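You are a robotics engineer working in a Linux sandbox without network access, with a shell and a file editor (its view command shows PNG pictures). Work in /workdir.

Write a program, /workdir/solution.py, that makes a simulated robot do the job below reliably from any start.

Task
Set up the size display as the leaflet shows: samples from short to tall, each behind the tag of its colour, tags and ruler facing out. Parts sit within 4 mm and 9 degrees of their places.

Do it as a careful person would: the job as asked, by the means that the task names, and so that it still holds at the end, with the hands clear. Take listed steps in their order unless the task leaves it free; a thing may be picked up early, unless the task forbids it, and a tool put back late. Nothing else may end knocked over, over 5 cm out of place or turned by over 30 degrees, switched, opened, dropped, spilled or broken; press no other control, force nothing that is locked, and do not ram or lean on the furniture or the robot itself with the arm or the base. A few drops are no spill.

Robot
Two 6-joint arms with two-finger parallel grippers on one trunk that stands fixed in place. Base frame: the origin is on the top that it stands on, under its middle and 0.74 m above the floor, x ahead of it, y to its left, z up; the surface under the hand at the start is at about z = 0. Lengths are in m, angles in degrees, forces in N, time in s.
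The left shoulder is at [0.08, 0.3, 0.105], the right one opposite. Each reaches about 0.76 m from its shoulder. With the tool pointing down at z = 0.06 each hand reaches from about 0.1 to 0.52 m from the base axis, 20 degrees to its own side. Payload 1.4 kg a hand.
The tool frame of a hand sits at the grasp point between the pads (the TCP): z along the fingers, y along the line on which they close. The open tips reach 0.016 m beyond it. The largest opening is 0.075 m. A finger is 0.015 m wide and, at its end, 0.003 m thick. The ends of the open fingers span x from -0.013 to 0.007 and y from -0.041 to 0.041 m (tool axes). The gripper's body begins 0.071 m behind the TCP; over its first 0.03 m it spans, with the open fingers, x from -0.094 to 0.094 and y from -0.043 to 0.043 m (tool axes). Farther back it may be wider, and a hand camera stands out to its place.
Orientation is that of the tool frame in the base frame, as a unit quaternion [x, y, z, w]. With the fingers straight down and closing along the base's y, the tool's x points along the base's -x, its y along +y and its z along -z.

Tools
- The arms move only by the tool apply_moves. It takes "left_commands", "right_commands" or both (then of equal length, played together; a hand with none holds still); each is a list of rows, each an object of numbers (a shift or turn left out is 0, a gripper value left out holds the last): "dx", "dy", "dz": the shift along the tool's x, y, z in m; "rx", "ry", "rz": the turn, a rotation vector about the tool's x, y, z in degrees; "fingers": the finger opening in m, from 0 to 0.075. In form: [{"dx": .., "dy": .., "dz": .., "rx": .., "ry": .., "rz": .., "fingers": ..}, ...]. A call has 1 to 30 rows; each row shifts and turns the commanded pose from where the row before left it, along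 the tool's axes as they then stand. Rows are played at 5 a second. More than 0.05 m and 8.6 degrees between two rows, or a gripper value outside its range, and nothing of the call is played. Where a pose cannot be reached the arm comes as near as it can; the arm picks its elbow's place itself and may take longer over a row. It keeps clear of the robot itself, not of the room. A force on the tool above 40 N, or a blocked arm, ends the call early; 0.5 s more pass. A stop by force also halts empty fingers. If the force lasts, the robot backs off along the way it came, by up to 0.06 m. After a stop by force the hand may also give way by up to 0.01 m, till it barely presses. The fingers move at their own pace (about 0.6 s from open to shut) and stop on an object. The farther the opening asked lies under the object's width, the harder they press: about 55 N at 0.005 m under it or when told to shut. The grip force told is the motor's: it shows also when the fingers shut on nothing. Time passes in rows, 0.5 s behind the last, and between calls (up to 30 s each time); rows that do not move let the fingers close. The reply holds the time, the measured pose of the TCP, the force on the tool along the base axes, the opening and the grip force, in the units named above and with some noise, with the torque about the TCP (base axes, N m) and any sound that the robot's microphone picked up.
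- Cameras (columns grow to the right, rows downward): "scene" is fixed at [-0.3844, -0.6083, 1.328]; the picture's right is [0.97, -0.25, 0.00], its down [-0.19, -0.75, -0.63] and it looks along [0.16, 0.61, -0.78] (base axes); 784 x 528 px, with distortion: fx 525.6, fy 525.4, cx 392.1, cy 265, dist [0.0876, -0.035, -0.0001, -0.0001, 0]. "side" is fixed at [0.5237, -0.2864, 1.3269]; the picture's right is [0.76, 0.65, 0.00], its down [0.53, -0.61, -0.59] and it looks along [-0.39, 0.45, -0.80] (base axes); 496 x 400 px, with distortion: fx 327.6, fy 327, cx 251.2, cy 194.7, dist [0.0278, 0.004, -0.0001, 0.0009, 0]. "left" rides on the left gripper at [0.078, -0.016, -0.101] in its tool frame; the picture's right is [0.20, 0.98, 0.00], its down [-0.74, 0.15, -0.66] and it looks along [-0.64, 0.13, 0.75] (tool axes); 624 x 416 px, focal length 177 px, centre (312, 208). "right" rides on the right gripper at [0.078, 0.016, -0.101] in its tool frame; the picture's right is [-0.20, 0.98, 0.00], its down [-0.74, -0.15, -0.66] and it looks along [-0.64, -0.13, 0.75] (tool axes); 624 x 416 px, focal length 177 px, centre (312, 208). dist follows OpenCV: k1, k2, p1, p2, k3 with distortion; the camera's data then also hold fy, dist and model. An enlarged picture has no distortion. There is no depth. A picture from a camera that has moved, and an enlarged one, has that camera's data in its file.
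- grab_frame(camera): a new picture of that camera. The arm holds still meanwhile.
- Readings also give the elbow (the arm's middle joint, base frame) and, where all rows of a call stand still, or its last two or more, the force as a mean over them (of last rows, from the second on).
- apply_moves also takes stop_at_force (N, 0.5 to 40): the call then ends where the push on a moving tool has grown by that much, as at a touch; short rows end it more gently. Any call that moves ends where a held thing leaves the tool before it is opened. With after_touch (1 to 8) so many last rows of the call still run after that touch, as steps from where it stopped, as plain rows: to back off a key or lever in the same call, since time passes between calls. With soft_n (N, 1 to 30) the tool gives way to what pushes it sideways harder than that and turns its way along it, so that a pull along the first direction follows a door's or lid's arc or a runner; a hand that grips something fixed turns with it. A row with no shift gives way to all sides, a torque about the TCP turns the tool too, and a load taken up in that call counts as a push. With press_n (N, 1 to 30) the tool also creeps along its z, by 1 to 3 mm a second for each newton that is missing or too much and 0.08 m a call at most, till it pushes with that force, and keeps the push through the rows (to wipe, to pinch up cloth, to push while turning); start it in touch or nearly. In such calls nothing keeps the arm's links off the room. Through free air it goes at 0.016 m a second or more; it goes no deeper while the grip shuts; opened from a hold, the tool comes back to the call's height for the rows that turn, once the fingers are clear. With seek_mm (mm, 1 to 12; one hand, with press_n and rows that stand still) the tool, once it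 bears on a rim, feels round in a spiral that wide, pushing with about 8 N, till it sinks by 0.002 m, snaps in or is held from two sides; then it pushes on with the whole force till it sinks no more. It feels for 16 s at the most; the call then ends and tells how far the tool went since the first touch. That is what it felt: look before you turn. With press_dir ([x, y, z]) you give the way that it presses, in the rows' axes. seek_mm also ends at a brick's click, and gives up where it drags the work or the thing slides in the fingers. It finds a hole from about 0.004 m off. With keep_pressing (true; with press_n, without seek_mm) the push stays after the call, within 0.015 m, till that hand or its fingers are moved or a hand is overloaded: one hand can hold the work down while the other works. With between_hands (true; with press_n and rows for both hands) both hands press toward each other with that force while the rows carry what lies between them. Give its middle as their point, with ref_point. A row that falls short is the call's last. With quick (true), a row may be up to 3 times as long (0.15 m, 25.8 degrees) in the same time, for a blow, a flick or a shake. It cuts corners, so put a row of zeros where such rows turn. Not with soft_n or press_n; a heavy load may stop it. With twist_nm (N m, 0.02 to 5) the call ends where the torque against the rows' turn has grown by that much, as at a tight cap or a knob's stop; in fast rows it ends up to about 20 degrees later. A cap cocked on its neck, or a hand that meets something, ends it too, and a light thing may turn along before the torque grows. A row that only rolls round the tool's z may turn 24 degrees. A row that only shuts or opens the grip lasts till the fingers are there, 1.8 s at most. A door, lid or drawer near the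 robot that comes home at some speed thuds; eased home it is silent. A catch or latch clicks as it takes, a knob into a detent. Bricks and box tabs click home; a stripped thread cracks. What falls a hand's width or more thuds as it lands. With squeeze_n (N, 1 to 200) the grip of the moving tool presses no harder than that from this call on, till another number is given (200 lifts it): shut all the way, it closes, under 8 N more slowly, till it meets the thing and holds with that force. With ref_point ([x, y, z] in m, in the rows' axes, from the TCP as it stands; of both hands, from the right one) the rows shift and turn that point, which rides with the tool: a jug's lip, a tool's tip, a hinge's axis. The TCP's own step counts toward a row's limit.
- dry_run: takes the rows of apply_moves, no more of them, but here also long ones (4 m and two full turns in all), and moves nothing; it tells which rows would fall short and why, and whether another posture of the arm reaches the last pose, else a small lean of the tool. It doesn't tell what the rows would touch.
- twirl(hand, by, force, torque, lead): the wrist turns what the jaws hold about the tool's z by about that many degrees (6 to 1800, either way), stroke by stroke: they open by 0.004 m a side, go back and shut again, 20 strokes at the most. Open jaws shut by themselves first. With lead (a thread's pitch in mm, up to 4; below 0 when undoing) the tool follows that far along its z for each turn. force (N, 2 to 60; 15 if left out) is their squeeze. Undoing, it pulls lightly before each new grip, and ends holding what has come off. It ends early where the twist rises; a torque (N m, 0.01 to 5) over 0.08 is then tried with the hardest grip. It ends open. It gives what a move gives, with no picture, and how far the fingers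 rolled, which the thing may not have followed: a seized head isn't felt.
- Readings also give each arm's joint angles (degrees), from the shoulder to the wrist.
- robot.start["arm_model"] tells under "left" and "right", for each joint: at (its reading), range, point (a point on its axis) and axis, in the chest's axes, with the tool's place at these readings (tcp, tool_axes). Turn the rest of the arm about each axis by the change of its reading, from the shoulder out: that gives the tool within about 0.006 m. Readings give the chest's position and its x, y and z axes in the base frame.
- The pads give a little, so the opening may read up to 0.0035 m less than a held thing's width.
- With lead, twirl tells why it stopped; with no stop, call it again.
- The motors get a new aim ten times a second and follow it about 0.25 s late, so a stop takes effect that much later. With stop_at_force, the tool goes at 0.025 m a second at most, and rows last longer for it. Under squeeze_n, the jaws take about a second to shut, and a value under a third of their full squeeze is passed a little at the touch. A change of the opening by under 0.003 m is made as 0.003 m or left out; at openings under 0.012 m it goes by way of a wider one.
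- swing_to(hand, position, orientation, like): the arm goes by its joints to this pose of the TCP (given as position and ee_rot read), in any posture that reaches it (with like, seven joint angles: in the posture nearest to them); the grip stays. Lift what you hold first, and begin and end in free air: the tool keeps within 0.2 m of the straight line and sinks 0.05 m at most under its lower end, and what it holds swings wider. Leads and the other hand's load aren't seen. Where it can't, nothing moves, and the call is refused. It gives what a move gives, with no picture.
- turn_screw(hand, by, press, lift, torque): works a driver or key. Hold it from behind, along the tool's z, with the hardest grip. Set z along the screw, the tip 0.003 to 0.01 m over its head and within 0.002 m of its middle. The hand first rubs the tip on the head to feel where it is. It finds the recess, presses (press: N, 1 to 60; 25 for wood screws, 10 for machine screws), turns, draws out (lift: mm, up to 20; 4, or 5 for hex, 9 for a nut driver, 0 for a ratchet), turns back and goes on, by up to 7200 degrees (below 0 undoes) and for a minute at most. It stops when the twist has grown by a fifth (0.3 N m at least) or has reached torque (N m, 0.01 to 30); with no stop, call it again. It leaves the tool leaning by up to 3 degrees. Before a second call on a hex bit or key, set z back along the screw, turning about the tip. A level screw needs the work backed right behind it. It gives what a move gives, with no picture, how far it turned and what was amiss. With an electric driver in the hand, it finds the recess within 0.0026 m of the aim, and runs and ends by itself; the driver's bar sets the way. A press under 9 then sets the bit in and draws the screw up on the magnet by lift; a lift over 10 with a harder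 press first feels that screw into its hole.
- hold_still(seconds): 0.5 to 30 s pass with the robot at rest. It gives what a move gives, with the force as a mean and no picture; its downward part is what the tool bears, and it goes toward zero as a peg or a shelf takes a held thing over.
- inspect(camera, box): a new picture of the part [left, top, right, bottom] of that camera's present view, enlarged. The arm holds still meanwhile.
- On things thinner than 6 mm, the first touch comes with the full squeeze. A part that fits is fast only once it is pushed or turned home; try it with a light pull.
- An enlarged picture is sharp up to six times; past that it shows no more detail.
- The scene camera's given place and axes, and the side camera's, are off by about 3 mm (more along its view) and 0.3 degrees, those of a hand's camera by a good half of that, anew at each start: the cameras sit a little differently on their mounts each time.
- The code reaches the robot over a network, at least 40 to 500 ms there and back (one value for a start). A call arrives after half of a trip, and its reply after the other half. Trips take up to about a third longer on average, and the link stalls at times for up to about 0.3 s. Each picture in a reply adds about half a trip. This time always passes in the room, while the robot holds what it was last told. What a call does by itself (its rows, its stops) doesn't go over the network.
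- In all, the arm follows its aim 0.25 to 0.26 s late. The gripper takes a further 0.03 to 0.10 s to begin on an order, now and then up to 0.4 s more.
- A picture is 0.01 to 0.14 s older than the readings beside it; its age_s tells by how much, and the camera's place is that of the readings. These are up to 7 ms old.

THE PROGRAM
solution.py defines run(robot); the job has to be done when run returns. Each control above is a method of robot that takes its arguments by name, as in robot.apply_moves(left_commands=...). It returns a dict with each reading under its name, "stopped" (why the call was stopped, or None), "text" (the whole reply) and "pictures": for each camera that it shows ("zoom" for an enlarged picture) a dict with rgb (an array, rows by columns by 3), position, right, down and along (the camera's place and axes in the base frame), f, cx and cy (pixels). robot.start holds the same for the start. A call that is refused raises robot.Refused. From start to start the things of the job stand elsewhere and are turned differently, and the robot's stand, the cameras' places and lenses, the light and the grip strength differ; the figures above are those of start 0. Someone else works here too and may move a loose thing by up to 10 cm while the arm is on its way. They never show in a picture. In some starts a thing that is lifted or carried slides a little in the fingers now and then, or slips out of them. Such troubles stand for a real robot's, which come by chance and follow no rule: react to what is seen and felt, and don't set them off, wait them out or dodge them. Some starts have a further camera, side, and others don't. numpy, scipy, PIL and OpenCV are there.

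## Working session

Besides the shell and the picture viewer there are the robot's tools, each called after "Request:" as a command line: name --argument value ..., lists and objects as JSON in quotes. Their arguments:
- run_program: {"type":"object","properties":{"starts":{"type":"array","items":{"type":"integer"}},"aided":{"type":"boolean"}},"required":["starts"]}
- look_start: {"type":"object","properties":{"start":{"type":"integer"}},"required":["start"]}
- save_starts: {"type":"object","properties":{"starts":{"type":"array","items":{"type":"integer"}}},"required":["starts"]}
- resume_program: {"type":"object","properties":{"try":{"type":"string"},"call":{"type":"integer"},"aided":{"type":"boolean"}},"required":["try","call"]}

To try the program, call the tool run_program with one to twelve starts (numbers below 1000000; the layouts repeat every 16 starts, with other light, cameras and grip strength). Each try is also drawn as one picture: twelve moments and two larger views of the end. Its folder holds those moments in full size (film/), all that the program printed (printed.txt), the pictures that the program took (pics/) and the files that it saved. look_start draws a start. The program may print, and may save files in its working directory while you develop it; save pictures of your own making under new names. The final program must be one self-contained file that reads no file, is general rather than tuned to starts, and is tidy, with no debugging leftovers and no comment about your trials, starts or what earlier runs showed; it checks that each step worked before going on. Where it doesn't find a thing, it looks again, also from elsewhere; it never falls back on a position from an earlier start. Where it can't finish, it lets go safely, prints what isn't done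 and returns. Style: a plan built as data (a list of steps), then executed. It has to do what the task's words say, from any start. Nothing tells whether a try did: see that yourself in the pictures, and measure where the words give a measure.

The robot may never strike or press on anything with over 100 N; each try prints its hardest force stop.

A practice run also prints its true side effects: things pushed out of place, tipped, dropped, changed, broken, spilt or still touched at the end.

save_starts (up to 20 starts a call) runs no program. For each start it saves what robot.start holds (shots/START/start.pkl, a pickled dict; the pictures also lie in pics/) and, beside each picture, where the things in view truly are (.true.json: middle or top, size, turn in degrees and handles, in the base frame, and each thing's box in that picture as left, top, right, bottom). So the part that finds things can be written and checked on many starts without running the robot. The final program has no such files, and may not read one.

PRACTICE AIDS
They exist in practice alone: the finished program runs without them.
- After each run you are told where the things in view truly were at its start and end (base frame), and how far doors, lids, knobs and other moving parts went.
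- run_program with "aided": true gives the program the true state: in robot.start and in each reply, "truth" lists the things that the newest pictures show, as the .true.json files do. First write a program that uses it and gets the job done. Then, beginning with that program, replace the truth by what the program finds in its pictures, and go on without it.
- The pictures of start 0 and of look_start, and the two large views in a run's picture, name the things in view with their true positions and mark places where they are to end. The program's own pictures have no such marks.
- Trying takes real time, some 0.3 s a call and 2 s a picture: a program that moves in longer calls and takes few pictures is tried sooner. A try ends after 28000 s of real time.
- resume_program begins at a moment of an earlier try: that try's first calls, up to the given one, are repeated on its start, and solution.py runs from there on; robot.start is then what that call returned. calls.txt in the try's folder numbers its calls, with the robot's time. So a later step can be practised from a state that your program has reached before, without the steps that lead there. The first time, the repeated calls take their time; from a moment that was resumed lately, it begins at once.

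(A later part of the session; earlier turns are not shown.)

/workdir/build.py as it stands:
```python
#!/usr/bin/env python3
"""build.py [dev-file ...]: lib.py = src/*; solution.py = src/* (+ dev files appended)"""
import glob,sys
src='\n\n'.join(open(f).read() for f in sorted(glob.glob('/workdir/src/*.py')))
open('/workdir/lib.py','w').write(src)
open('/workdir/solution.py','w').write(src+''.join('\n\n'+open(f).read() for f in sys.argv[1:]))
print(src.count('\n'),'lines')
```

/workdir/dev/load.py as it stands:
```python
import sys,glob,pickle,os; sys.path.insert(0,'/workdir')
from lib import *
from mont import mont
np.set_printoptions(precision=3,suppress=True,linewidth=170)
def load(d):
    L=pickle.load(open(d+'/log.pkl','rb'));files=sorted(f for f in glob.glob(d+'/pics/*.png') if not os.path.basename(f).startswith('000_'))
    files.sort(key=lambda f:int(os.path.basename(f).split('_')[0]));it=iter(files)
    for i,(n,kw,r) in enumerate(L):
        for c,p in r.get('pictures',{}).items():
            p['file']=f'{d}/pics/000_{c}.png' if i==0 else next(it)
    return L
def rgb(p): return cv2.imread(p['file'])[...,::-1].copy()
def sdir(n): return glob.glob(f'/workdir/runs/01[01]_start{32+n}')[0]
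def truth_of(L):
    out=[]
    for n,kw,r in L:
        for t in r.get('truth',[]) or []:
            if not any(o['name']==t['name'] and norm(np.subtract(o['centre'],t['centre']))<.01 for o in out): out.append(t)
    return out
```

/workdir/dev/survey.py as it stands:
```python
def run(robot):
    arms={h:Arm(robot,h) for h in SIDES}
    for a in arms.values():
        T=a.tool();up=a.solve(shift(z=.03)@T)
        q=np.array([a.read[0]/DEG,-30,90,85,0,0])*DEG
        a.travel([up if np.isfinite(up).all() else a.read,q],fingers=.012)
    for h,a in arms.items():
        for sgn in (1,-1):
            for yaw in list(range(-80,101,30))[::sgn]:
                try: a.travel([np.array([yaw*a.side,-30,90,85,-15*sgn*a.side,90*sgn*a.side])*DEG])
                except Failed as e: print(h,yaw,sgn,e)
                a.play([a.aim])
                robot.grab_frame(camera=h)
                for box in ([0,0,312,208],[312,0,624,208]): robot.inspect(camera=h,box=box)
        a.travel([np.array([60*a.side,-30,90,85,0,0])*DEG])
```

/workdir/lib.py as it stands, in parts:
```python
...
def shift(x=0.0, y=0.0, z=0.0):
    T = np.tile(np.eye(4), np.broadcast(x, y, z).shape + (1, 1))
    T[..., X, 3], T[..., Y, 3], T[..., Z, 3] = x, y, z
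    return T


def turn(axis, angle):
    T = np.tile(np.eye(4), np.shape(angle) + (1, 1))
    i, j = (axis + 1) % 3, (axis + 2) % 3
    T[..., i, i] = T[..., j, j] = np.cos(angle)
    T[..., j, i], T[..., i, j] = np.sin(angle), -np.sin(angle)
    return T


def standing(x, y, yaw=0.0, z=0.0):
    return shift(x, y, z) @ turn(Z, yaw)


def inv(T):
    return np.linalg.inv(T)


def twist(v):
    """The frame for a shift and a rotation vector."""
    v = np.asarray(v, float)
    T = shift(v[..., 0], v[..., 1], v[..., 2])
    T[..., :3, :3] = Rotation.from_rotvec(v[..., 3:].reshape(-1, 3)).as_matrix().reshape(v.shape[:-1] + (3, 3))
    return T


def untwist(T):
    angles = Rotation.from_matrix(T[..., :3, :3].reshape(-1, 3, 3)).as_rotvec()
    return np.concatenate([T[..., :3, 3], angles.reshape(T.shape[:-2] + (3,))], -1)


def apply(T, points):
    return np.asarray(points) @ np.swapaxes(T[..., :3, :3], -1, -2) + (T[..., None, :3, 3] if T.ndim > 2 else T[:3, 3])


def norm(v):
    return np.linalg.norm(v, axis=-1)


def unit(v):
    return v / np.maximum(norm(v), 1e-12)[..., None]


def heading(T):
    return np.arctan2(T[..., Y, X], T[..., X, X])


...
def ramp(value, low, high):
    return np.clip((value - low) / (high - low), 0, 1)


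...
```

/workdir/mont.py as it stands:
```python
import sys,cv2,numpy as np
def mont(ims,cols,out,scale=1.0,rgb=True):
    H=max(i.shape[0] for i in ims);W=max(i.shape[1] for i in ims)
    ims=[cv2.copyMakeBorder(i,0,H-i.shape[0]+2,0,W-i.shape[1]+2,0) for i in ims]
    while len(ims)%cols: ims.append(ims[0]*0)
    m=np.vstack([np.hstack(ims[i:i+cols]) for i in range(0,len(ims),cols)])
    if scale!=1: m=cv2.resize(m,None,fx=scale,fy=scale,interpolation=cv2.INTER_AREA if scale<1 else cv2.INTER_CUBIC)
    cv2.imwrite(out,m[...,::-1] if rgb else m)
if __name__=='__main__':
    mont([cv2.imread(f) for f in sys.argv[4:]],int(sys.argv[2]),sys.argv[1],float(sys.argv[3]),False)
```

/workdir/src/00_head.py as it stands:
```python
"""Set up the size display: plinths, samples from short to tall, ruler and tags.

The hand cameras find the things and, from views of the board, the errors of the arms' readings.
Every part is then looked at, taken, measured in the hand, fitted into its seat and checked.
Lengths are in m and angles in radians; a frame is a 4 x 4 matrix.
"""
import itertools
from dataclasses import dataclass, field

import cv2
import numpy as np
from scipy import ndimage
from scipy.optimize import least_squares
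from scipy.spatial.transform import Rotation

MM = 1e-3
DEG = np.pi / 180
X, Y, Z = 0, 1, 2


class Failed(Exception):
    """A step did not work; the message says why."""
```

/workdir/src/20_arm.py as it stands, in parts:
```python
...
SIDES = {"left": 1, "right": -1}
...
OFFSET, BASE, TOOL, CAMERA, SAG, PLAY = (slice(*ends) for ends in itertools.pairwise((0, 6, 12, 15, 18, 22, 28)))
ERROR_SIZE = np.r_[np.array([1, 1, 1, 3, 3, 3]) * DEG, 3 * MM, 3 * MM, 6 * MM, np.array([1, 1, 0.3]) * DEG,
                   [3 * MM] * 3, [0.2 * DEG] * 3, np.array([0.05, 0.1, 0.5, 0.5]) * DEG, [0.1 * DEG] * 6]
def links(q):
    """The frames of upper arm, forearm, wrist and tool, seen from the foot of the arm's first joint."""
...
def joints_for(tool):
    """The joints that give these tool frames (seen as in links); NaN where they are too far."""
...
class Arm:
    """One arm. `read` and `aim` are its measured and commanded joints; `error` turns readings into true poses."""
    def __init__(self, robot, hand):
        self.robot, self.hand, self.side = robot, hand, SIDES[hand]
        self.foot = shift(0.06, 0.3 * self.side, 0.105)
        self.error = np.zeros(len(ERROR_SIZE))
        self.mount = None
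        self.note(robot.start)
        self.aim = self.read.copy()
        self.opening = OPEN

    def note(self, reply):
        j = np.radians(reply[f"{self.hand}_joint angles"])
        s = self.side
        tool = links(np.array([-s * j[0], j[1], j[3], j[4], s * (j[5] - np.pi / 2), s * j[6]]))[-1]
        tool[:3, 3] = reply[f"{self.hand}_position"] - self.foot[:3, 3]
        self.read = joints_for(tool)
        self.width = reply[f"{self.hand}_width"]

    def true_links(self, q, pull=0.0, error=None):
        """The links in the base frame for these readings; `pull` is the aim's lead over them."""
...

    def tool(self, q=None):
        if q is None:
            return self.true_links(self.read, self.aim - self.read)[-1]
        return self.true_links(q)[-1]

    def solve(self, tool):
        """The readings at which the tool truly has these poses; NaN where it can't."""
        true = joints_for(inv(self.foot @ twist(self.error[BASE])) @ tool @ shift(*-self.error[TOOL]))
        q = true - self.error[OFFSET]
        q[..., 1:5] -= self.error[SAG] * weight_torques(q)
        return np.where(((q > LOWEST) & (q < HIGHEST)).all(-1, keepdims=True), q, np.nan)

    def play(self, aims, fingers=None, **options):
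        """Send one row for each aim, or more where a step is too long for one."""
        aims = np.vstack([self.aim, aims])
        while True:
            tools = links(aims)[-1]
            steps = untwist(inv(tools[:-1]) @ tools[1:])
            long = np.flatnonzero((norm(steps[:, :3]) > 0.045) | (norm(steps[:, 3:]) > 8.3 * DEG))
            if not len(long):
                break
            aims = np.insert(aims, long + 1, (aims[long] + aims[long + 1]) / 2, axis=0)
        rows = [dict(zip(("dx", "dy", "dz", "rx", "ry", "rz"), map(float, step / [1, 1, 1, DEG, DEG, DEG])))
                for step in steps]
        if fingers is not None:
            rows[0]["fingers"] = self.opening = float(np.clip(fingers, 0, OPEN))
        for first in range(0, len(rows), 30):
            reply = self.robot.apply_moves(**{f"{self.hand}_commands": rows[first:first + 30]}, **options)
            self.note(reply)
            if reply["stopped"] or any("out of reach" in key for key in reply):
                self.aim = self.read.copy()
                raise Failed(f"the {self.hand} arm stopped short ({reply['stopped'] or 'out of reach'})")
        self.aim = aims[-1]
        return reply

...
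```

View /workdir/tmp/a.png

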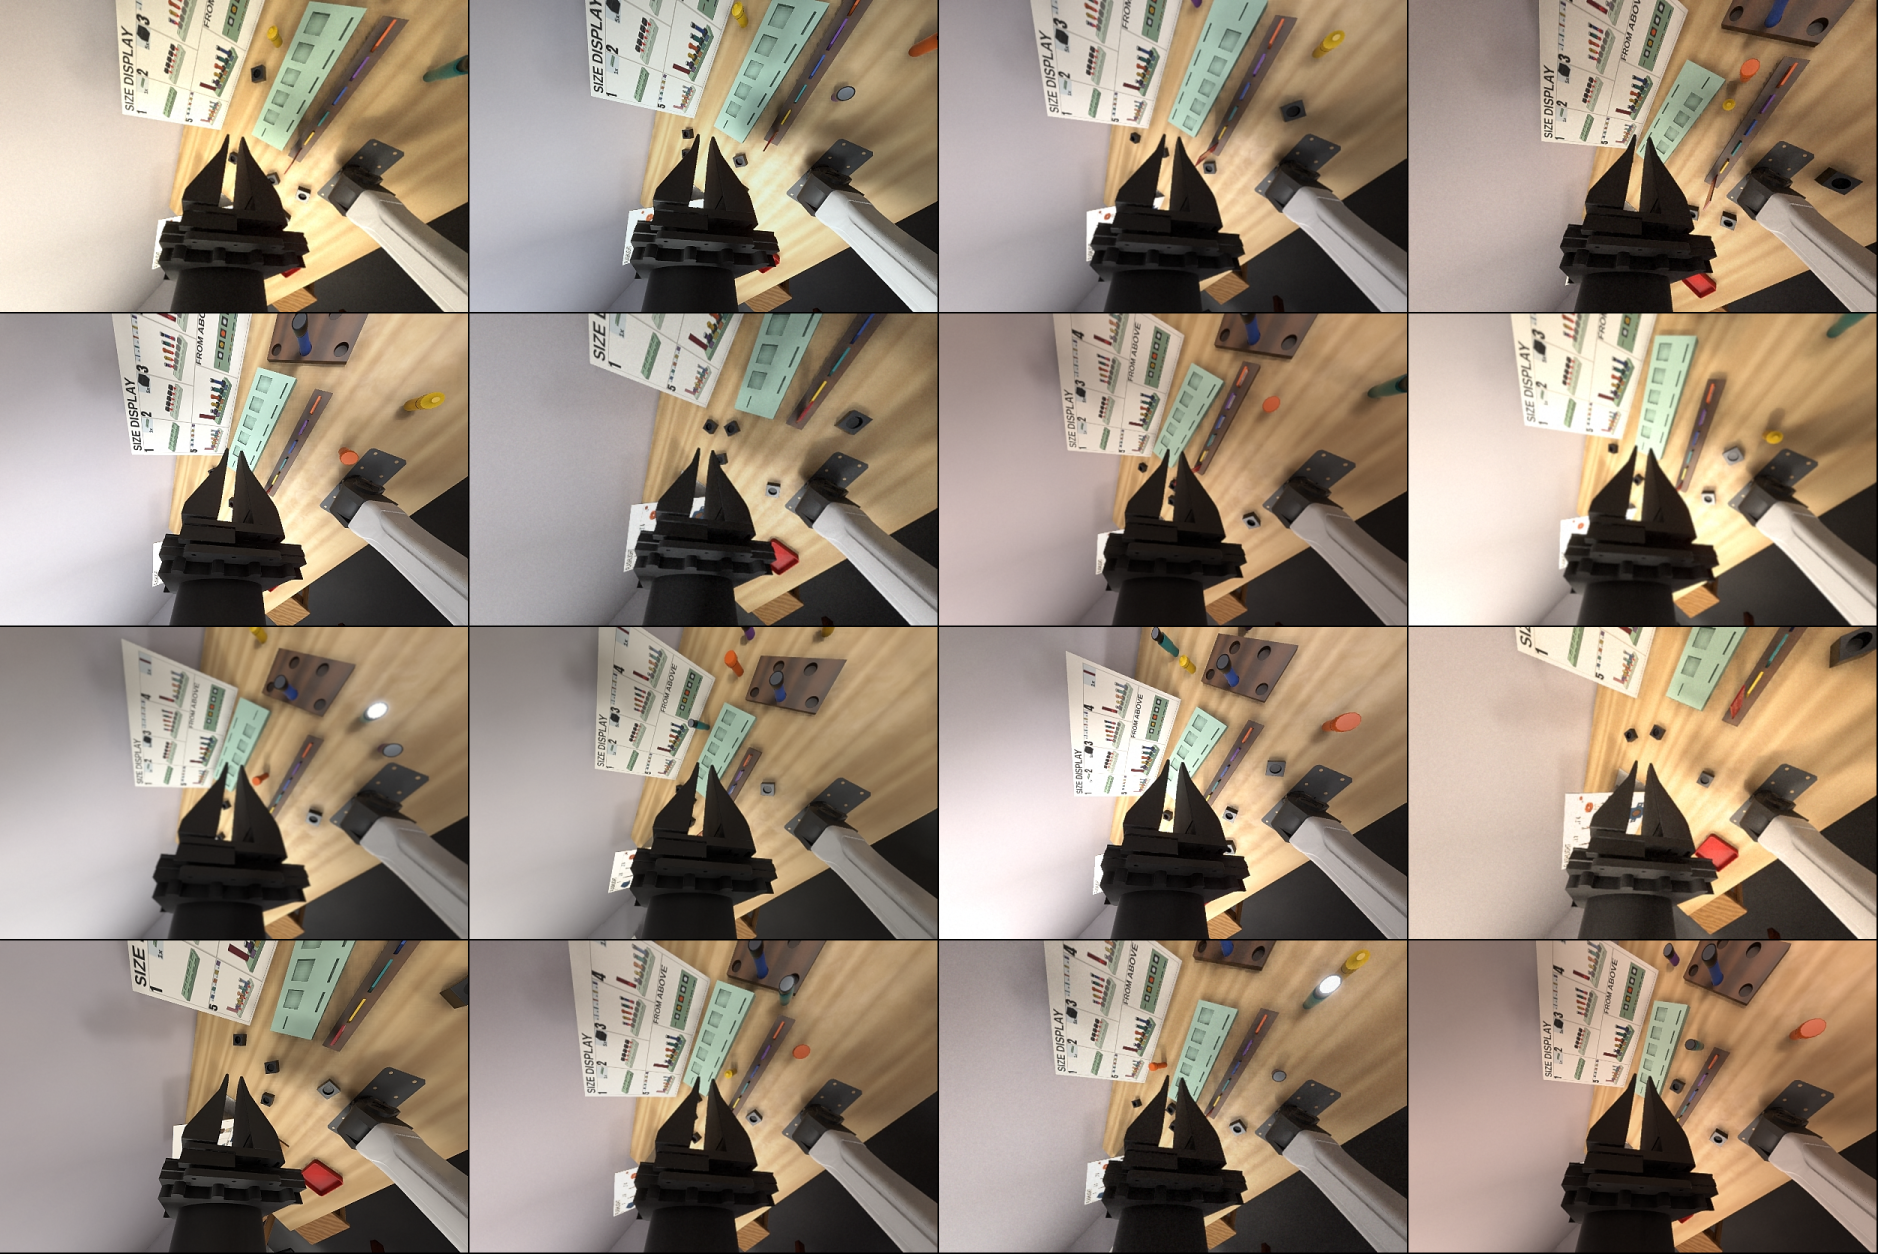

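```bash
cd /workdir && sed -i 's/^from scipy.optimize import least_squares/from scipy.optimize import least_squares\nfrom scipy.spatial import ConvexHull/' src/00_head.py && cat > src/30_shapes.py <<'EOF'
# ---------------------------------------------------------------- shapes

# What a pixel can show. Each is one bit, so that a surface may look like several of them.
WOOD, GREEN, DARK, GREY, BROWN, RED, PURPLE, YELLOW, ORANGE, TEAL, BLUE = (1 << bit for bit in range(11))
BLACK = DARK | GREY
UP = np.array([0.0, 0, 1])


class Solid:
    """A convex piece of a thing."""

    def __init__(self, corners, colour=0):
        self.corners, self.colour = np.array(corners, float), colour
        self.planes = np.unique(ConvexHull(self.corners).equations.round(7), axis=0)

    def distance(self, points):
        return (points @ self.planes[:, :3].T + self.planes[:, 3]).max(-1)

    def hides(self, eye, points, margin):
        """Whether the piece, grown by the margin, lies between the eye and each point."""
        at_eye = self.planes[:, :3] @ eye + self.planes[:, 3] - margin
        rate = (points - eye) @ self.planes[:, :3].T
        crossing = -at_eye / np.where(np.abs(rate) < 1e-12, 1e-12, rate)
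        return np.where(rate < 0, crossing, 0).max(-1) < np.minimum(np.where(rate < 0, 1, crossing).min(-1), 1)


class Block(Solid):
    def __init__(self, length, width, bottom, top, colour):
        self.half = np.array([length, width, top - bottom]) * MM / 2
        self.middle = UP * (top + bottom) * MM / 2
        super().__init__(self.middle + self.half * list(itertools.product((-1, 1), repeat=3)), colour)

    def distance(self, points):
        beyond = np.abs(points - self.middle) - self.half
        return norm(np.maximum(beyond, 0)) + np.minimum(beyond.max(-1), 0)

    def outline(self, eye):
        """Points on the silhouette as the eye sees it, with the edges' directions and a way out of the piece."""
        axes, rows = np.eye(3), []
        for k, a, b in itertools.product(range(3), (-1, 1), (-1, 1)):
            first, second = a * axes[k - 1], b * axes[k - 2]
            middle = self.middle + (first + second) * self.half
            if ((eye - middle) @ first > 0) != ((eye - middle) @ second > 0):
                count = int(np.clip(self.half[k] / (1.5 * MM), 2, 28))
                rows += [(middle + t * self.half * axes[k], axes[k], unit(first + second))
                         for t in (np.arange(count) + 0.5) / count * 1.8 - 0.9]
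        return rows


class Rod(Solid):
    def __init__(self, radius, bottom, top, colour):
        self.radius, self.ends = radius * MM, (bottom * MM, top * MM)
        ring = self.radius / np.cos(np.pi / 12) * self.spokes(np.arange(12) * np.pi / 6)
        super().__init__([point + UP * z for point in ring for z in self.ends], colour)
        self.planes[:, 3] += np.where(np.abs(self.planes[:, Z]) < 0.5, 0.035 * self.radius, 0)

    @staticmethod
    def spokes(angles):
        return np.stack([np.cos(angles), np.sin(angles), np.zeros_like(angles)], -1)

    def distance(self, points):
        beyond = np.stack([norm(points[..., :2]) - self.radius,
                           np.maximum(self.ends[0] - points[..., Z], points[..., Z] - self.ends[1])], -1)
        return norm(np.maximum(beyond, 0)) + np.minimum(beyond.max(-1), 0)

    def outline(self, eye):
        toward = np.arctan2(eye[Y], eye[X])
        seen = np.arccos(min(self.radius / max(norm(eye[:2]), 1e-9), 1))
        count = int(np.clip((self.ends[1] - self.ends[0]) / (3 * MM), 2, 14))
        rows = [(out * self.radius + UP * z, UP, out) for out in self.spokes(toward + np.array([-seen, seen]))
                for z in np.linspace(*self.ends, count + 2)[1:-1] if seen > 0.2]
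        for z, way in zip(self.ends, (-1, 1)):
            for out in self.spokes(toward + (np.arange(24) + 0.5) * np.pi / 12):
                point = out * self.radius + UP * z
                if ((eye - point) @ out > 0) != ((eye[Z] - z) * way > 0):
                    rows.append((point, np.cross(UP, out), unit(out + way * UP)))
        return rows


def square_rim(x, y, length, width, z):
    rows = []
    for out in Rod.spokes(np.arange(4) * np.pi / 2):
        along, half = np.cross(UP, out), np.array([length, width, 0]) / 2
        steps = np.linspace(-0.75, 0.75, 6) if np.abs(along) @ half > 5 else [0]
        rows += [((np.array([x, y, z]) + (out + t * along) * half) * MM, along, out) for t in steps]
    return rows


def round_rim(radius, z):
    return [((out * radius + UP * z) * MM, np.cross(UP, out), out) for out in Rod.spokes(np.arange(24) * np.pi / 12)]


@dataclass
class Shape:
    """A thing's pieces, around its upright axis with z = 0 at its foot, and the rims of the holes in its top."""
    solids: list
    rims: list = field(default_factory=list)
    turns: int = 1      # ways to stand that serve equally; 0 for a round thing

    def __post_init__(self):
        self.corners = np.vstack([solid.corners for solid in self.solids])
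        self.height = self.corners[:, Z].max()
        self.radius = norm(self.corners[:, :2]).max()
        self.colour = self.solids[0].colour

    def distance(self, points):
        return np.min([solid.distance(points) for solid in self.solids], axis=0)

    def edges(self, eye):
        """Points, directions, ways out and inner colours (0 at a rim) of the edges that the eye sees."""
        rows = [(*row, solid.colour) for solid in self.solids for row in solid.outline(eye)]
        rows += [(*row, 0) for row in self.rims if eye[Z] > self.height]
        points, along, out, colours = (np.array(column) for column in zip(*rows))
        keep = np.ones(len(points), bool)
        for solid in self.solids if len(self.solids) > 1 else ():
            keep &= ~solid.hides(eye, eye + 3 * (points + 1.0 * MM * out - eye), 0.0)
        return points[keep], along[keep], out[keep], colours[keep]


PLACES = [-85 + 53 * k for k in range(5)]      # along the board and the rack, from the ruler's end (mm)
RULER_PLACE = -135
BOARD = Shape([Block(320, 110, 0, 28, GREEN)],
              [row for x in PLACES for row in square_rim(x, 20, 37.15, 37.15, 28) + square_rim(x, -40, 37.1, 4.9, 28)]
              + square_rim(RULER_PLACE, 20, 28.9, 3.6, 28))
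RACK = Shape([Block(320, 40, 0, 24, BROWN)], turns=2)
TRAY = Shape([Block(130, 130, 0, 20, BROWN)], turns=4)
PLINTH = Shape([Block(36, 36, 0, 28, BLACK)], round_rim(11.5, 28), turns=4)
RULER = Shape([Block(28, 3, 0, 165, RED)])
SAMPLES = {     # from short to tall
    "key light": Shape([Rod(11, 0, 41, PURPLE), Rod(12.9, 42, 54, BLACK)], turns=0),
    "pill capsule": Shape([Rod(11, 0, 46, YELLOW), Rod(12, 47, 59, YELLOW), Rod(4, 59, 68, YELLOW)], turns=0),
    "match case": Shape([Rod(11, 0, 64, ORANGE), Rod(14.4, 65, 83, ORANGE)], turns=0),
    "monocular": Shape([Rod(11, 0, 28, TEAL), Rod(13, 34, 76, TEAL), Rod(10.6, 76, 88, BLACK),
                        Rod(12.5, 92, 99, BLACK)], turns=0),
    "penlight": Shape([Rod(11, 0, 29, BLUE), Rod(9.5, 34, 92, BLUE), Rod(12, 102, 122, BLACK)], turns=0),
}
TAGS = {name: Shape([Block(36, 4, 0, 40, shape.colour)]) for name, shape in SAMPLES.items()}

# A finger, in mm: its outline in the tool's x and z, with its thickness there; and the gripper's body.
FINGER = [(-1, 16, 2.5), (11, 16, 2.5), (-15, 0, 4), (-33, -20, 11), (-58, -40, 19), (11, -55, 26), (-98, -53, 26),
          (-98, -70, 26), (11, -70, 26)]
FINGERS = {s: Solid([(x * MM, s * y * MM, z * MM) for x, z, thick in FINGER for y in (0, thick)]) for s in (-1, 1)}
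BODY = Solid(np.array(list(itertools.product((-98, 11), (-50, 50), (-200, -62)))) * MM)
MOUNTS = {"left": twist(np.r_[np.array([77.8, -16.2, -100.6]) * MM, np.array([-34.35, -27.95, 74.72]) * DEG]),
          "right": twist(np.r_[np.array([77.9, 16.3, -99.9]) * MM, np.array([-29.5, -36.25, 96.85]) * DEG])}


@dataclass(eq=False)
class Thing:
    name: str
    shape: Shape
    pose: np.ndarray = None

    def distance(self, points):
        return self.shape.distance(apply(inv(self.pose), points))
EOF
cat > src/40_vision.py <<'EOF'
# ---------------------------------------------------------------- pictures

def colours_of(rgb):
    """What each pixel of a white-balanced picture looks like."""
    hue, saturation, value = cv2.split(cv2.cvtColor(cv2.GaussianBlur(rgb, (0, 0), 0.7), cv2.COLOR_RGB2HSV))
    bits = np.zeros(hue.shape, np.uint16)
    for colour, (first, last), (palest, fullest), (darkest, brightest) in (
            (GREEN, (70, 170), (0.07, 0.42), (50, 999)),):
        bits[((hue - first) % 360 <= (last - first) % 360) & (saturation >= palest) & (saturation <= fullest)
             & (value >= darkest) & (value <= brightest)] |= colour
    return bits


def whiteness(pictures):
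    """The gains that make the pale things in these pictures (wall, paper) grey."""
    pixels = np.vstack([rgb[::6, ::6].reshape(-1, 3) for rgb in pictures]).astype(float)
    pixels = pixels[(pixels.max(1) > 90) & (pixels.max(1) < 250)]
    gains = np.ones(3)
    for spread in (0.3, 0.18, 0.12):
        balanced = pixels * gains
        pale = np.median((pixels / pixels.mean(1, keepdims=True))[np.ptp(balanced, axis=1) < spread * balanced.max(1)], 0)
        gains = 1 / pale
    return gains


class View:
    """A picture from a hand's camera, with the arm's state when it was taken."""

    def __init__(self, arm, picture):
        self.arm, self.q, self.pull, self.width = arm, arm.read, arm.aim - arm.read, arm.width
        self.rgb, self.f, self.centre = picture["rgb"], picture["f"], np.array([picture["cx"], picture["cy"]])
        self.size = np.array(self.rgb.shape[1::-1])
        self.locate()

    @cached_property
    def colours(self):
        return colours_of((self.rgb * self.arm.gains).astype(np.float32))

    def locate(self):
        self.tool = self.arm.true_links(self.q, self.pull)[-1]
        self.camera = self.tool @ self.arm.mount()

    def project(self, points, camera=None):
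        seen = apply(inv(self.camera if camera is None else camera), points)
        return np.where(seen[..., 2:] > 0.01, seen[..., :2] / np.maximum(seen[..., 2:], 0.01) * self.f + self.centre, -1e4)

    def inside(self, uv, border=0):
        return ((uv > border) & (uv < self.size - border)).all(-1)

    def at(self, image, uv):
        u, v = np.moveaxis(np.clip(uv, 0, self.size - 1).astype(int), -1, 0)
        return image[v, u]

    def hand(self):
        """The pieces of the gripper, each with its frame in the tool's."""
        return [(finger, shift(y=s * self.width / 2)) for s, finger in FINGERS.items()] + [(BODY, np.eye(4))]

    @cached_property
    def clear(self):
        """The pixels that the gripper does not cover."""
        covered = np.zeros(self.rgb.shape[:2], np.uint8)
        for solid, frame in self.hand():
            corners = apply(frame, solid.corners)
            corners[:, Z] = np.maximum(corners[:, Z], -0.13)
            uv = np.clip(self.project(corners, self.arm.mount()), -2e4, 2e4)
            cv2.fillConvexPoly(covered, cv2.convexHull(uv.astype(np.int32)), 1)
        return ndimage.maximum_filter(covered, int(0.05 * self.f) | 1) == 0

    def shows(self, points):
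        """The colours at these points, and whether the picture has them at all."""
        uv = self.project(points)
        return self.at(self.colours, uv), self.inside(uv) & self.at(self.clear, uv)

    def hidden(self, points, things, margin=2 * MM):
        eye = self.camera[:3, 3]
        points = points + 2.5 * margin * unit(eye - points)
        hidden = np.zeros(len(points), bool)
        pieces = [(solid, self.tool @ frame, 2.5 * MM) for solid, frame in self.hand()]
        pieces += [(solid, thing.pose, margin) for thing in things for solid in thing.shape.solids]
        for solid, frame, grown in pieces:
            back = inv(frame)
            hidden |= solid.hides(apply(back, eye), apply(back, points), grown)
        return hidden

    def find_edges(self, shape, pose, reach, things):
        """Where the shape's edges really lie, sought up to `reach` pixels across them.

        Gives for each edge point in sight its offset in pixels (NaN where none is found), and how
        that offset changes with a twist of the pose.
        """
        points, along, out, colours = shape.edges(apply(inv(pose), self.camera[:3, 3]))
        uv = self.project(apply(pose, points))
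        keep = self.inside(uv, 4)
        keep[keep] = ~self.hidden(apply(pose, points[keep]), things)
        if not keep.any():
            return np.zeros(0), np.zeros((0, 6))
        points, along, out, colours, uv = points[keep], along[keep], out[keep], colours[keep], uv[keep]
        slopes = np.stack([self.project(apply(pose, points + 1e-5 * axis)) - uv for axis in np.eye(3)], -1) / 1e-5
        tangent = unit(np.einsum("nij,nj->ni", slopes, along))
        normal = tangent[:, ::-1] * [1, -1]
        normal *= np.where(np.einsum("ni,nij,nj->n", normal, slopes, out) < 0, -1, 1)[:, None]
        steps = np.arange(-reach - 4, reach + 4.01, 0.5)
        line = uv[:, None] + normal[:, None] * steps[:, None]
        profile = sum(cv2.remap(self.rgb, (line + side * tangent[:, None] - 0.5).astype(np.float32), None,
                                cv2.INTER_LINEAR, borderMode=cv2.BORDER_REPLICATE).astype(np.float32) for side in (-1, 0, 1))
        change = ndimage.gaussian_filter1d(profile / 3, 1.6, axis=1, order=1) * 2
        rim = colours[:, None] == 0
        strength = np.where(rim, np.maximum(change.mean(-1), 0), norm(change))
        own = ndimage.uniform_filter1d((self.at(self.colours, line) & colours[:, None] > 0).astype(float), 5, axis=1)
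        fitting = np.where(rim, 1, np.roll(own, 5, 1) * (1 - 0.75 * np.roll(own, -5, 1)))
        peaks = (strength >= np.roll(strength, 1, 1)) & (strength > np.roll(strength, -1, 1)) & (np.abs(steps) <= reach)
        score = peaks * fitting * np.sqrt(strength) * (strength > 2) * np.exp(-(steps / reach) ** 2) * self.inside(line, 2)
        rows, best = np.arange(len(uv)), np.clip(score.argmax(1), 1, len(steps) - 2)
        before, top, after = (strength[rows, best + k] for k in (-1, 0, 1))
        offsets = steps[best] + 0.25 * (before - after) / np.minimum(before - 2 * top + after, -1e-6)
        pull = np.einsum("ni,nij->nj", normal, slopes)
        return np.where(score[rows, best] > 0.3, offsets, np.nan), np.hstack([pull, np.cross(points, pull)])


@dataclass
class Fit:
    pose: np.ndarray
    support: float          # the share of the edge points in sight that lie on edges of the pictures
    count: int              # how many those are
    knowledge: np.ndarray   # what the pictures tell of the pose's twist, as an inverse covariance


def fit(shape, views, pose, spread, things=(), reach=8 * MM, slack=0.0, anchor=None):
    """Move the pose till the shape's edges lie on those in the views.

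    `spread` is how far it is likely to be from `anchor` (a twist's six standard deviations), `reach` how
    far edges are sought at first, and `slack` how well the views agree with each other.
    """
    anchor = pose if anchor is None else anchor
    prior = np.diag(1 / np.square(spread)) if np.ndim(spread) == 1 else inv(spread)
    for shrink in (1, 0.7, 0.45, 0.25, 0.12, 0.0):
        offsets, slopes, widths = [], [], []
        for view in views:
            scale = view.f / norm(pose[:3, 3] - view.camera[:3, 3])
            pixels = max(2.5, (reach * shrink + 1.5 * slack) * scale)
            found, slope = view.find_edges(shape, pose, min(pixels, 70), things)
            offsets.append(found), slopes.append(slope), widths.append(np.full(len(found), pixels / 4))
        offsets, slopes, widths = np.concatenate(offsets), np.vstack(slopes), np.concatenate(widths)
        in_sight, found = len(offsets), np.isfinite(offsets)
        offsets, slopes, widths = offsets[found], slopes[found], widths[found]
        step, away = np.zeros(6), untwist(inv(anchor) @ pose)
        for softness in (3, 2, 1.4, 1, 1):
            misfit = offsets - slopes @ step
            weights = 1 / (1 + (misfit / (softness * widths)) ** 2) ** 2 / (2 * widths) ** 2
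            knowledge = slopes.T * weights @ slopes
            step = np.linalg.solve(knowledge + prior, slopes.T @ (weights * offsets) - prior @ away)
        pose = pose @ twist(step)
    count = int((np.abs(offsets - slopes @ step) < 2 * widths).sum())
    return Fit(pose, count / max(in_sight, 1), count, knowledge)
EOF
cat > src/50_calibration.py <<'EOF'
# ---------------------------------------------------------------- calibration

CELL = 5 * MM
GRID = np.stack(np.meshgrid(np.arange(-0.1, 0.75, CELL), np.arange(-0.9, 0.95, CELL), [0.0], indexing="ij"), -1)[:, :, 0]


def votes(views, points, colour, doubt=1.0):
    """The share of the views with these points in sight that show the colour there."""
    agree, asked = np.zeros(points.shape[:-1]), doubt
    for view in views:
        colours, in_sight = view.shows(points)
        agree += in_sight & (colours & colour > 0)
        asked = asked + in_sight
    return agree / asked


def best_oblong(image, shape, border=0.03):
    """The pose at which the top of a block covers most of a map over GRID, with least of it around."""
    half = shape.solids[0].half[:2]
    span = np.arange(-45, 46) * CELL
    best = (-np.inf, None)
    for yaw in np.arange(0, 180, 3) * DEG:
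        local = np.abs(np.stack(np.meshgrid(span, span, indexing="ij"), -1) @ turn(Z, yaw)[:2, :2]) - half
        inner, outer = local.max(-1) < 0, local.max(-1) < border
        score = cv2.filter2D(image, -1, inner / inner.sum() - 0.6 * (outer & ~inner) / (outer & ~inner).sum(),
                             borderType=cv2.BORDER_CONSTANT)
        if score.max() > best[0]:
            best = (score.max(), standing(*GRID.reshape(-1, 3)[score.argmax(), :2], yaw))
    return best[1]


def align_wrist(arm, views, board, move_board):
    """A first estimate of the wrist's errors: turn it till the board's top covers the green of the views."""
    x, y = np.meshgrid(np.linspace(-0.2, 0.2, 26), np.linspace(-0.096, 0.096, 13))
    points = np.stack([x, y, np.full_like(x, BOARD.height)], -1).reshape(-1, 3)
    depth = (np.abs(points) - BOARD.solids[0].half)[:, :2].max(1)
    q, pull = np.array([view.q for view in views]), np.array([view.pull for view in views])

    def unpack(x):
        error = arm.error.copy()
        error[OFFSET] = x[:6]
        return error, board @ standing(*x[6:] * move_board)

    def misfit(x, greens, blur):
        error, pose = unpack(x)
        cameras = arm.true_links(q, pull, error)[-1] @ arm.mount()
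        rows = [x[:6] / ERROR_SIZE[OFFSET], x[6:] / 0.05]
        for view, camera, (green, clear) in zip(views, cameras, greens):
            uv = view.project(apply(pose, points), camera)
            known, seen = (ndimage.map_coordinates(image, uv.T[::-1] - 0.5, order=1) for image in (clear, green))
            rows.append(3 * (seen - known * ramp(-depth, -1.2 * blur, 1.2 * blur)))
        return np.concatenate(rows)

    x = np.r_[arm.error[OFFSET], 0, 0, 0]
    for blur in (0.025, 0.01):
        greens = [[cv2.GaussianBlur(image.astype(np.float32), (0, 0), blur * view.f / 0.45)
                   for image in (view.clear & (view.colours & GREEN > 0), view.clear)] for view in views]
        x = least_squares(misfit, x, args=(greens, blur), x_scale=0.01, max_nfev=15).x
    arm.error, board = unpack(x)
    for view in views:
        view.locate()
    return board


def calibrate(views, board, reach, things=()):
    """Refine the board's pose and the arms' errors till all views of the board agree. Gives the pose."""
    spread = reach / 2 * np.array([1, 1, 1, 4, 4, 4])
    noise = np.diag(np.r_[[0.4 * MM] * 3, [0.08 * DEG] * 3] ** 2)
    sights = {}
    for view in views:
        seen = fit(BOARD, [view], board, spread, things, reach)
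        if seen.count >= 40 and seen.support > 0.45:
            trust = inv(inv(seen.knowledge + np.eye(6)) + noise)
            sights.setdefault(view.arm, []).append((view.q, view.pull, inv(view.camera) @ seen.pose,
                                                    np.linalg.cholesky((trust + trust.T) / 2).T))
    if not sights:
        raise Failed("the display board is not in sight")
    sights = {arm: [np.array(column) for column in zip(*rows)] for arm, rows in sights.items()}

    def misfit(x):
        pose, rows = board @ standing(*x[:3]), []
        for (arm, (q, pull, seen, weight)), error in zip(sights.items(), x[3:].reshape(len(sights), -1)):
            cameras = arm.true_links(q, pull, error)[-1] @ arm.mount(error)
            off = np.einsum("nij,nj->ni", weight, untwist(inv(cameras @ seen) @ pose))
            rows += [(off / (1 + norm(off)[:, None] ** 2 / 12) ** 0.3).ravel(), error / ERROR_SIZE]
        return np.concatenate(rows)

    x = least_squares(misfit, np.concatenate([np.zeros(3)] + [arm.error for arm in sights]),
                      x_scale=np.concatenate([[0.01] * 3] + [ERROR_SIZE] * len(sights)), max_nfev=12).x
    for arm, error in zip(sights, x[3:].reshape(len(sights), -1)):
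        arm.error = error
    for view in views:
        view.locate()
    return board @ standing(*x[:3])
EOF
python3 - <<'EOF'
import re
p='/workdir/src/20_arm.py';s=open(p).read()
s=s.replace("        self.mount = None\n","        self.gains = np.ones(3)\n")
s=s.replace("    def tool(self, q=None):","""    def mount(self, error=None):
        \"\"\"The camera's frame in the tool's.\"\"\"
        return MOUNTS[self.hand] @ twist(np.r_[0, 0, 0, (self.error if error is None else error)[CAMERA]])

    def tool(self, q=None):""")
open(p,'w').write(s)
p='/workdir/src/00_head.py';s=open(p).read()
s=s.replace("from dataclasses import dataclass, field\n","from dataclasses import dataclass, field\nfrom functools import cached_property\n");open(p,'w').write(s)
EOF
cat >> dev/load.py <<'EOF'
def views_of(d):
    L=load(d)
    class R: start=L[0][2]
    arms={h:Arm(R,h) for h in SIDES};V=[];cmd={h:links(a.read)[-1] for h,a in arms.items()}
    for n,kw,r in L[1:]:
        if n=='apply_moves':
            for h,a in arms.items():
                for row in kw.get(h+'_commands',[]): cmd[h]=cmd[h]@twist([row.get(k,0)*u for k,u in zip(("dx","dy","dz","rx","ry","rz"),(1,1,1,DEG,DEG,DEG))])
                a.note(r);a.aim=joints_for(cmd[h])
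        elif n in('grab_frame','inspect'):
            p=list(r['pictures'].values())[0];v=View(arms[kw['camera']],dict(p,rgb=rgb(p)));v.file=p['file'];V.append(v)
    for a in arms.values():
        W=[v.rgb for v in V if v.arm is a and v.f<200]
        if W: a.gains=whiteness(W)
    return arms,V,truth_of(L)
def draw(v,things,im=None,k=1):
    im=cv2.resize(v.rgb,None,fx=k,fy=k,interpolation=cv2.INTER_CUBIC) if im is None else im
    for t in things:
        P=apply(t.pose,t.shape.edges(apply(inv(t.pose),v.camera[:3,3]))[0]);h=v.hidden(P,[o for o in things if o is not t])
        for p,hh in zip(v.project(P),h):
            if v.inside(p): cv2.circle(im,tuple(((p*k-.5)*16).astype(int)),12,(255,0,255) if not hh else (0,200,255),-1,cv2.LINE_AA,4)
    return im
EOF
cat > dev/t_cal.py <<'EOF'
from load import *
import time
for n in map(int,sys.argv[1:]):
    t0=time.time();arms,V,T=views_of(sdir(n));tb=[t for t in T if t['name']=='display board'][0];B0=standing(*tb['centre'][:2],tb['yaw']*DEG)
    W=[v for v in V if v.f<200];t1=time.time()
    B=best_oblong(votes(W,GRID+UP*.028,GREEN),BOARD);e=lambda B:(np.r_[(B-B0)[:2,3]/MM,heading(inv(B0)@B)/DEG]).round(1)
    out=[e(B)];t2=time.time()
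    for i,a in enumerate(arms.values()):
        B=align_wrist(a,[v for v in W if v.arm is a],B,i==0);out.append((a.error[3:6]/DEG).round(1))
    out.append(e(B));t3=time.time()
    sc=[sum(fit(BOARD,[v],B@turn(Z,k*np.pi),[.004]*3+[.02]*3,reach=.008).count for v in V if v.f>200) for k in(0,1)];B=B@turn(Z,np.argmax(sc)*np.pi)
    for r in(.012,.005): 
        for v in V: v.locate()
        B=calibrate(V,B,r)
    out+=[e(B),sc]+[(a.error[3:6]/DEG).round(1) for a in arms.values()]
    print(n,*out,np.diff([t0,t1,t2,t3,time.time()]).round(),flush=True)
    pickle.dump(({h:a.error for h,a in arms.items()},B),open(f'/workdir/tmp/cal{n}.pkl','wb'))
EOF
python3 build.py && cd dev && export OMP_NUM_THREADS=1 && (python3 t_cal.py 0 1 2 3 & python3 t_cal.py 5 8 11 15; wait)
```

```text
626 lines
5 [  5. -10. 179.] [ 2.6 -2.8 -0.8] [-0.4  3.1  3.4] [-20.3  -6.7 177.6] [ -6.6  -3.6 179.2] [716, 674] [ 1.5 -1.6  0.3] [1.1 1.8 2.3] [1. 1. 1. 4.]
0 [  -7.    3. -179.] [ 1.8 -1.3  1.1] [ 1.2 -0.4 -0.8] [ -6.8  -3.4 179.5] [-0.7 -1.6 -0.2] [688, 1235] [ 0.4 -1.3  0.7] [-0.1 -1.3 -1.2] [1. 0. 1. 4.]
8 [-13.  -3.  -0.] [-0.   0.8  0. ] [-1.2 -2.3  2.2] [-2.6  7.8  0.7] [ 7.5  0.7 -0.2] [1045, 527] [-2.1 -0.1 -1. ] [ 0.5 -2.   1.7] [1. 1. 1. 4.]
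1 [  -2.    2. -178.] [ 1.2 -0.8  0.6] [ 2.2 -0.8  0.9] [  -5.9    1.  -179.7] [-2.7 -4.2 -0.5] [849, 1798] [ 0.1 -0.   1. ] [ 2.4 -0.9  1. ] [1. 1. 1. 5.]
11 [ -4.  -5. 180.] [ 1.2 -0.7 -0.9] [-1.4  1.1 -2.7] [-11.6   4.3 179.2] [5.1 4.7 1.2] [540, 764] [-0.   0.3 -0.1] [-2.3  0.1 -3.2] [1. 1. 1. 5.]
2 [ 6. -1. -3.] [2.2 1.  0.2] [ 4.3  3.  -0.4] [-10.4   2.8   0. ] [-8.7 -1.  -0.2] [588, 577] [ 1.4  0.4 -1.1] [ 4.6  2.6 -0.6] [1. 1. 1. 5.]
15 [-15.  -4. 179.] [-1.6 -1.1  0.9] [-2.8 -1.7  1.3] [   3.7    0.5 -178.9] [ 9.8 -4.5 -0.7] [499, 654] [-2.4 -1.9 -0.4] [-1.3 -1.2  1.3] [1. 1. 1. 5.]
3 [-2. 11.  1.] [ 1.6 -1.1  1.7] [ 0.7 -1.3  0.8] [-6.1 -1.1  0.8] [-1.2 -5.4 -0.7] [962, 768] [ 0.3 -2.4  0.2] [ 3.1 -0.5  0.9] [1. 1. 1. 5.]
```

```bash
cd /workdir && python3 - <<'EOF'
p='/workdir/src/50_calibration.py';s=open(p).read()
s=s.replace("def calibrate(views, board, reach, things=()):","def calibrate(views, board, reach, shape=BOARD, things=()):").replace("seen = fit(BOARD, [view], board, spread, things, reach)","seen = fit(shape, [view], board, spread, things, reach)")
s+='''

def find_board(views):
    """Find the board in views of an arm whose errors are not known yet, and learn these from it."""
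    wide = [view for view in views if view.f < 200]
    board = best_oblong(votes(wide, GRID + UP * BOARD.height, GREEN), BOARD)
    for order, arm in enumerate(dict.fromkeys(view.arm for view in views)):
        board = align_wrist(arm, [view for view in wide if view.arm is arm], board, move_board=order == 0)
    for view in views:
        view.locate()
    board = calibrate(views, board, 12 * MM, Shape(BOARD.solids))
    ways = [board, board @ turn(Z, np.pi)]
    rims = [sum(fit(BOARD, [view], way, [1.5 * MM] * 3 + [0.4 * DEG] * 3, reach=3 * MM).count for view in views) for way in ways]
    print(rims)
    return calibrate(views, ways[np.argmax(rims)], 5 * MM)
'''
open(p,'w').write(s)
EOF
cat > dev/t_cal.py <<'EOF'
from load import *
import time
for n in map(int,sys.argv[1:]):
    t0=time.time();arms,V,T=views_of(sdir(n));tb=[t for t in T if t['name']=='display board'][0];B0=standing(*tb['centre'][:2],tb['yaw']*DEG)
    B=find_board(V);e=lambda B:(np.r_[(B-B0)[:2,3]/MM,heading(inv(B0)@B)/DEG]).round(1)
    out=[e(B)]+[(a.error[3:6]/DEG).round(1) for a in arms.values()]
    for a in arms.values():
        F=[(v,fit(BOARD,[v],B,[.002]*3+[.01]*3,reach=.004)) for v in V if v.arm is a];F=[(v,f) for v,f in F if f.count>60]
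        d=[norm(v.project(apply(B,BOARD.corners[1::2]))-v.project(apply(f.pose,BOARD.corners[1::2]))).min()/v.f/DEG for v,f in F]
        out+=[len(F),np.percentile(d,[50,90]).round(2) if d else None]
    print(n,*out,round(time.time()-t0),flush=True)
    pickle.dump(({h:a.error for h,a in arms.items()},B),open(f'/workdir/tmp/cal{n}.pkl','wb'))
EOF
python3 build.py && cd dev && export OMP_NUM_THREADS=1 && (python3 t_cal.py 0 1 2 3 4 6 7 9 > ../tmp/o1 & python3 t_cal.py 5 8 11 15 10 12 13 14 > ../tmp/o2; wait); cat ../tmp/o1 ../tmp/o2 | paste - -
```

```text
641 lines
[2458, 6052]	0 [-0.9 -1.9 -0.2] [ 0.4 -1.2  0.8] [-0.  -1.3 -1.3] 21 [0.04 0.08] 10 [0.04 0.05] 9
[2460, 5789]	1 [-2.6 -4.5 -0.5] [ 0.  -0.1  1. ] [ 2.4 -1.   0.9] 19 [0.04 0.1 ] 11 [0.03 0.04] 8
[5425, 2335]	2 [-8.6 -1.2 -0.2] [ 1.4  0.4 -1.1] [ 4.6  2.6 -0.7] 17 [0.04 0.07] 9 [0.02 0.03] 8
[5939, 2854]	3 [-1.3 -5.8 -0.7] [ 0.3 -2.3  0.3] [ 3.1 -0.5  0.9] 20 [0.03 0.23] 6 [0.02 0.02] 9
[2314, 5415]	4 [ 0.2 -2.1  0.3] [ 0.4 -1.8 -1.9] [ 1. -1.  0.] 15 [0.04 0.09] 9 [0.02 0.05] 8
[2072, 4684]	6 [ 6.9 -1.  -0.8] [-1.7  2.  -0.7] [ 1.5  1.4 -5.5] 12 [0.03 0.05] 10 [0.01 0.05] 8
[2003, 4899]	7 [ 0.1 -5.  -0.4] [-0.6  1.7  0.4] [ 2.7 -1.9 -0.3] 16 [0.04 0.1 ] 10 [0.04 0.04] 8
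[2158, 5186]	9 [19.8 -6.2 -0.6] [-3.9 -0.4  4.8] [-2.  -0.5 -0.9] 15 [0.05 0.13] 8 [0.03 0.06] 8
[2359, 5331]	5 [-3.4  1.3 -0.3] [ 1.1 -1.4  0.4] [-0.   1.6  2.4] 18 [0.06 0.14] 13 [0.04 0.08] 8
[4052, 1787]	8 [ 7.4 -2.  -0.5] [-2.1 -0.  -1. ] [ 0.9 -1.7  1.3] 13 [0.04 0.06] 7 [0.03 0.2 ] 8
[2219, 5151]	11 [4.6 4.7 1.1] [ 0.1  0.3 -0.2] [-2.3  0.  -3.2] 14 [0.04 0.12] 17 [0.03 0.08] 8
[2011, 4800]	15 [10.2 -4.7 -0.7] [-2.5 -2.  -0.5] [-1.3 -1.2  1.3] 13 [0.03 0.09] 10 [0.03 0.05] 8
[2096, 5103]	10 [ 5.7 -7.7 -0.9] [-1.1  0.2  0.1] [2.9 0.6 4.4] 15 [0.04 0.08] 8 [0.02 0.02] 8
[2354, 5314]	12 [-3.5 -1.1 -1.1] [-0.2  1.8 -3.6] [ 3.5 -0.8 -0.9] 15 [0.06 0.07] 15 [0.05 0.36] 9
[2140, 4938]	13 [-12.5   2.3   0.8] [3.  0.1 0.7] [ 2.  -0.1  1.1] 15 [0.05 0.09] 9 [0.02 0.02] 8
[2345, 5522]	14 [-1.5  2.3  1. ] [1.3 0.3 1.8] [-2.3  0.5  0.1] 18 [0.04 0.08] 7 [0.03 0.37] 8
```

```bash
cd /workdir && sed -i '/^    print(rims)/d' src/50_calibration.py && python3 build.py && cat >> dev/load.py <<'EOF'
ORDER=['pill capsule','monocular','penlight','key light','match case']
def scene(n):
    arms,V,T=views_of(sdir(n));E,B=pickle.load(open(f'/workdir/tmp/cal{n}.pkl','rb'))
    for h,a in arms.items(): a.error=E[h]
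    for v in V: v.locate()
    tb=[t for t in T if t['name']=='display board'][0];G=B@inv(standing(*tb['centre'][:2],tb['yaw']*DEG))
    P=lambda t:G@standing(*t['centre'][:2],t['yaw']*DEG,t['foot_top_z'][0])
    th=[Thing('board',BOARD,B)];ru=[t for t in T if t['name']=='short ruler'][0];th.append(Thing('ruler',RULER,P(ru)))
    tags=sorted([t for t in T if t['name']=='size tag'],key=lambda t:-t['centre'][1])
    for t in tags: k=ORDER[round((norm(np.subtract(t['centre'],ru['centre'])[:2])-.05)/.053)];th.append(Thing(k+' tag',TAGS[k],P(t)))
    th.append(Thing('rack',RACK,P(tags[0])@shift(.085,0,-.012)))
    for t in T:
        if t['name']=='plinth': th.append(Thing('plinth',PLINTH,P(t)))
        if t['name'] in SAMPLES: th.append(Thing(t['name'],SAMPLES[t['name']],P(t)))
    return arms,V,th
EOF
cat > dev/t_col.py <<'EOF'
from load import *
import collections
S=collections.defaultdict(list);rng=np.random.default_rng(0)
for n in range(16):
    arms,V,th=scene(n)
    for v in V:
        if v.f<200: continue
        hsv=cv2.cvtColor(cv2.GaussianBlur((v.rgb*v.arm.gains).astype(np.float32),(0,0),.7),cv2.COLOR_RGB2HSV);eye=v.camera[:3,3]
        for t in th:
            if norm(t.pose[:2,3]-eye[:2])>.4: continue
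            s=t.shape.solids[0];z=s.corners[:,2].max()
            if t.name in('board','rack'): P=np.c_[rng.uniform(-.15,.15,6),rng.choice([-1,1],6)*(.05 if t.name=='board' else .012)*rng.uniform(.9,1,6),[z]*6]
            elif 'tag' in t.name: continue
            elif t.name=='ruler':
                if abs(unit(eye-t.pose[:3,3])@t.pose[:3,1])<.25: continue
                P=np.c_[[0]*4,[0]*4,rng.uniform(.05,.14,4)]
            else: P=np.c_[[0]*4,[0]*4,rng.uniform(.25,.7,4)*z]
            P=apply(t.pose,P);c,ok=v.shows(P);ok&=~v.hidden(P,[o for o in th if o is not t])
            for so in t.shape.solids[1:]:
                if so.colour!=s.colour: ok&=~so.hides(apply(inv(t.pose),eye),apply(inv(t.pose),P),.002)
            S[t.name]+=list(v.at(hsv,v.project(P))[ok])
        P=np.c_[rng.uniform(.12,.3,25),rng.uniform(-.05,.6,25),[0]*25];c,ok=v.shows(P);ok&=~v.hidden(P,th,.008);S['table']+=list(v.at(hsv,v.project(P))[ok])
pickle.dump(dict(S),open('/workdir/tmp/cols.pkl','wb'))
im=np.full((800,1500,3),255,np.uint8);cols={'board':(0,200,0),'ruler':(160,0,0),'rack':(110,70,40),'plinth':(0,0,0),'key light':(160,0,200),'pill capsule':(220,200,0),'match case':(255,100,0),'monocular':(0,160,160),'penlight':(0,0,255),'table':(240,170,170)}
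for k in ['table']+[k for k in S if k!='table']:
    a=np.array(S[k]);h=(a[:,0]+40)%360-40
    print(k,len(a),*[np.percentile(x,[5,25,50,75,95]).round(r) for x,r in((h,0),(a[:,1],2),(a[:,2],0))])
    for x,p in list(zip(h,a))[::max(1,len(a)//1500)]:
        cv2.circle(im,(int((x+40)*(6 if x<100 else 6)if x<100 else 840+(x-100)),int(p[1]*790)),1,cols[k],-1)
        if -30<x<70: cv2.circle(im,(1100+int(p[2]*1.4),int(p[1]*790)),1,cols[k],-1)
for x in range(-40,101,10): cv2.putText(im,str(x),((x+40)*6,795),0,.4,(0,0,0))
cv2.imwrite('/workdir/tmp/a.png',im[...,::-1])
EOF
cd dev && python3 t_col.py
```

```text
640 lines
table 2482 [36. 39. 41. 45. 77.] [0.16 0.28 0.32 0.35 0.39] [119. 168. 200. 225. 249.]
board 540 [140. 145. 148. 151. 162.] [0.11 0.15 0.17 0.17 0.19] [165. 194. 216. 235. 258.]
ruler 67 [-6.  4.  8.  9. 15.] [0.6  0.64 0.69 0.73 0.9 ] [ 97. 122. 139. 148. 163.]
rack 604 [23. 25. 27. 28. 32.] [0.12 0.18 0.24 0.31 0.39] [ 57.  78.  96. 117. 153.]
plinth 1474 [-10. 125. 187. 210. 258.] [0.01 0.03 0.04 0.06 0.11] [ 23.  39.  56.  80. 161.]
match case 468 [18. 20. 21. 21. 22.] [0.62 0.77 0.83 0.86 0.89] [ 94. 124. 149. 186. 231.]
monocular 359 [ 69. 107. 142. 158. 169.] [0.18 0.22 0.26 0.32 0.47] [ 49.  64.  81. 102. 136.]
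key light 124 [ -5. 277. 282. 293. 305.] [0.3  0.37 0.43 0.47 0.5 ] [ 48.  66.  90. 105. 117.]
pill capsule 392 [41. 43. 45. 47. 50.] [0.72 0.8  0.84 0.86 0.9 ] [104. 137. 162. 187. 222.]
penlight 495 [222. 223. 223. 224. 225.] [0.62 0.66 0.7  0.73 0.75] [ 69.  90. 105. 126. 167.]
```

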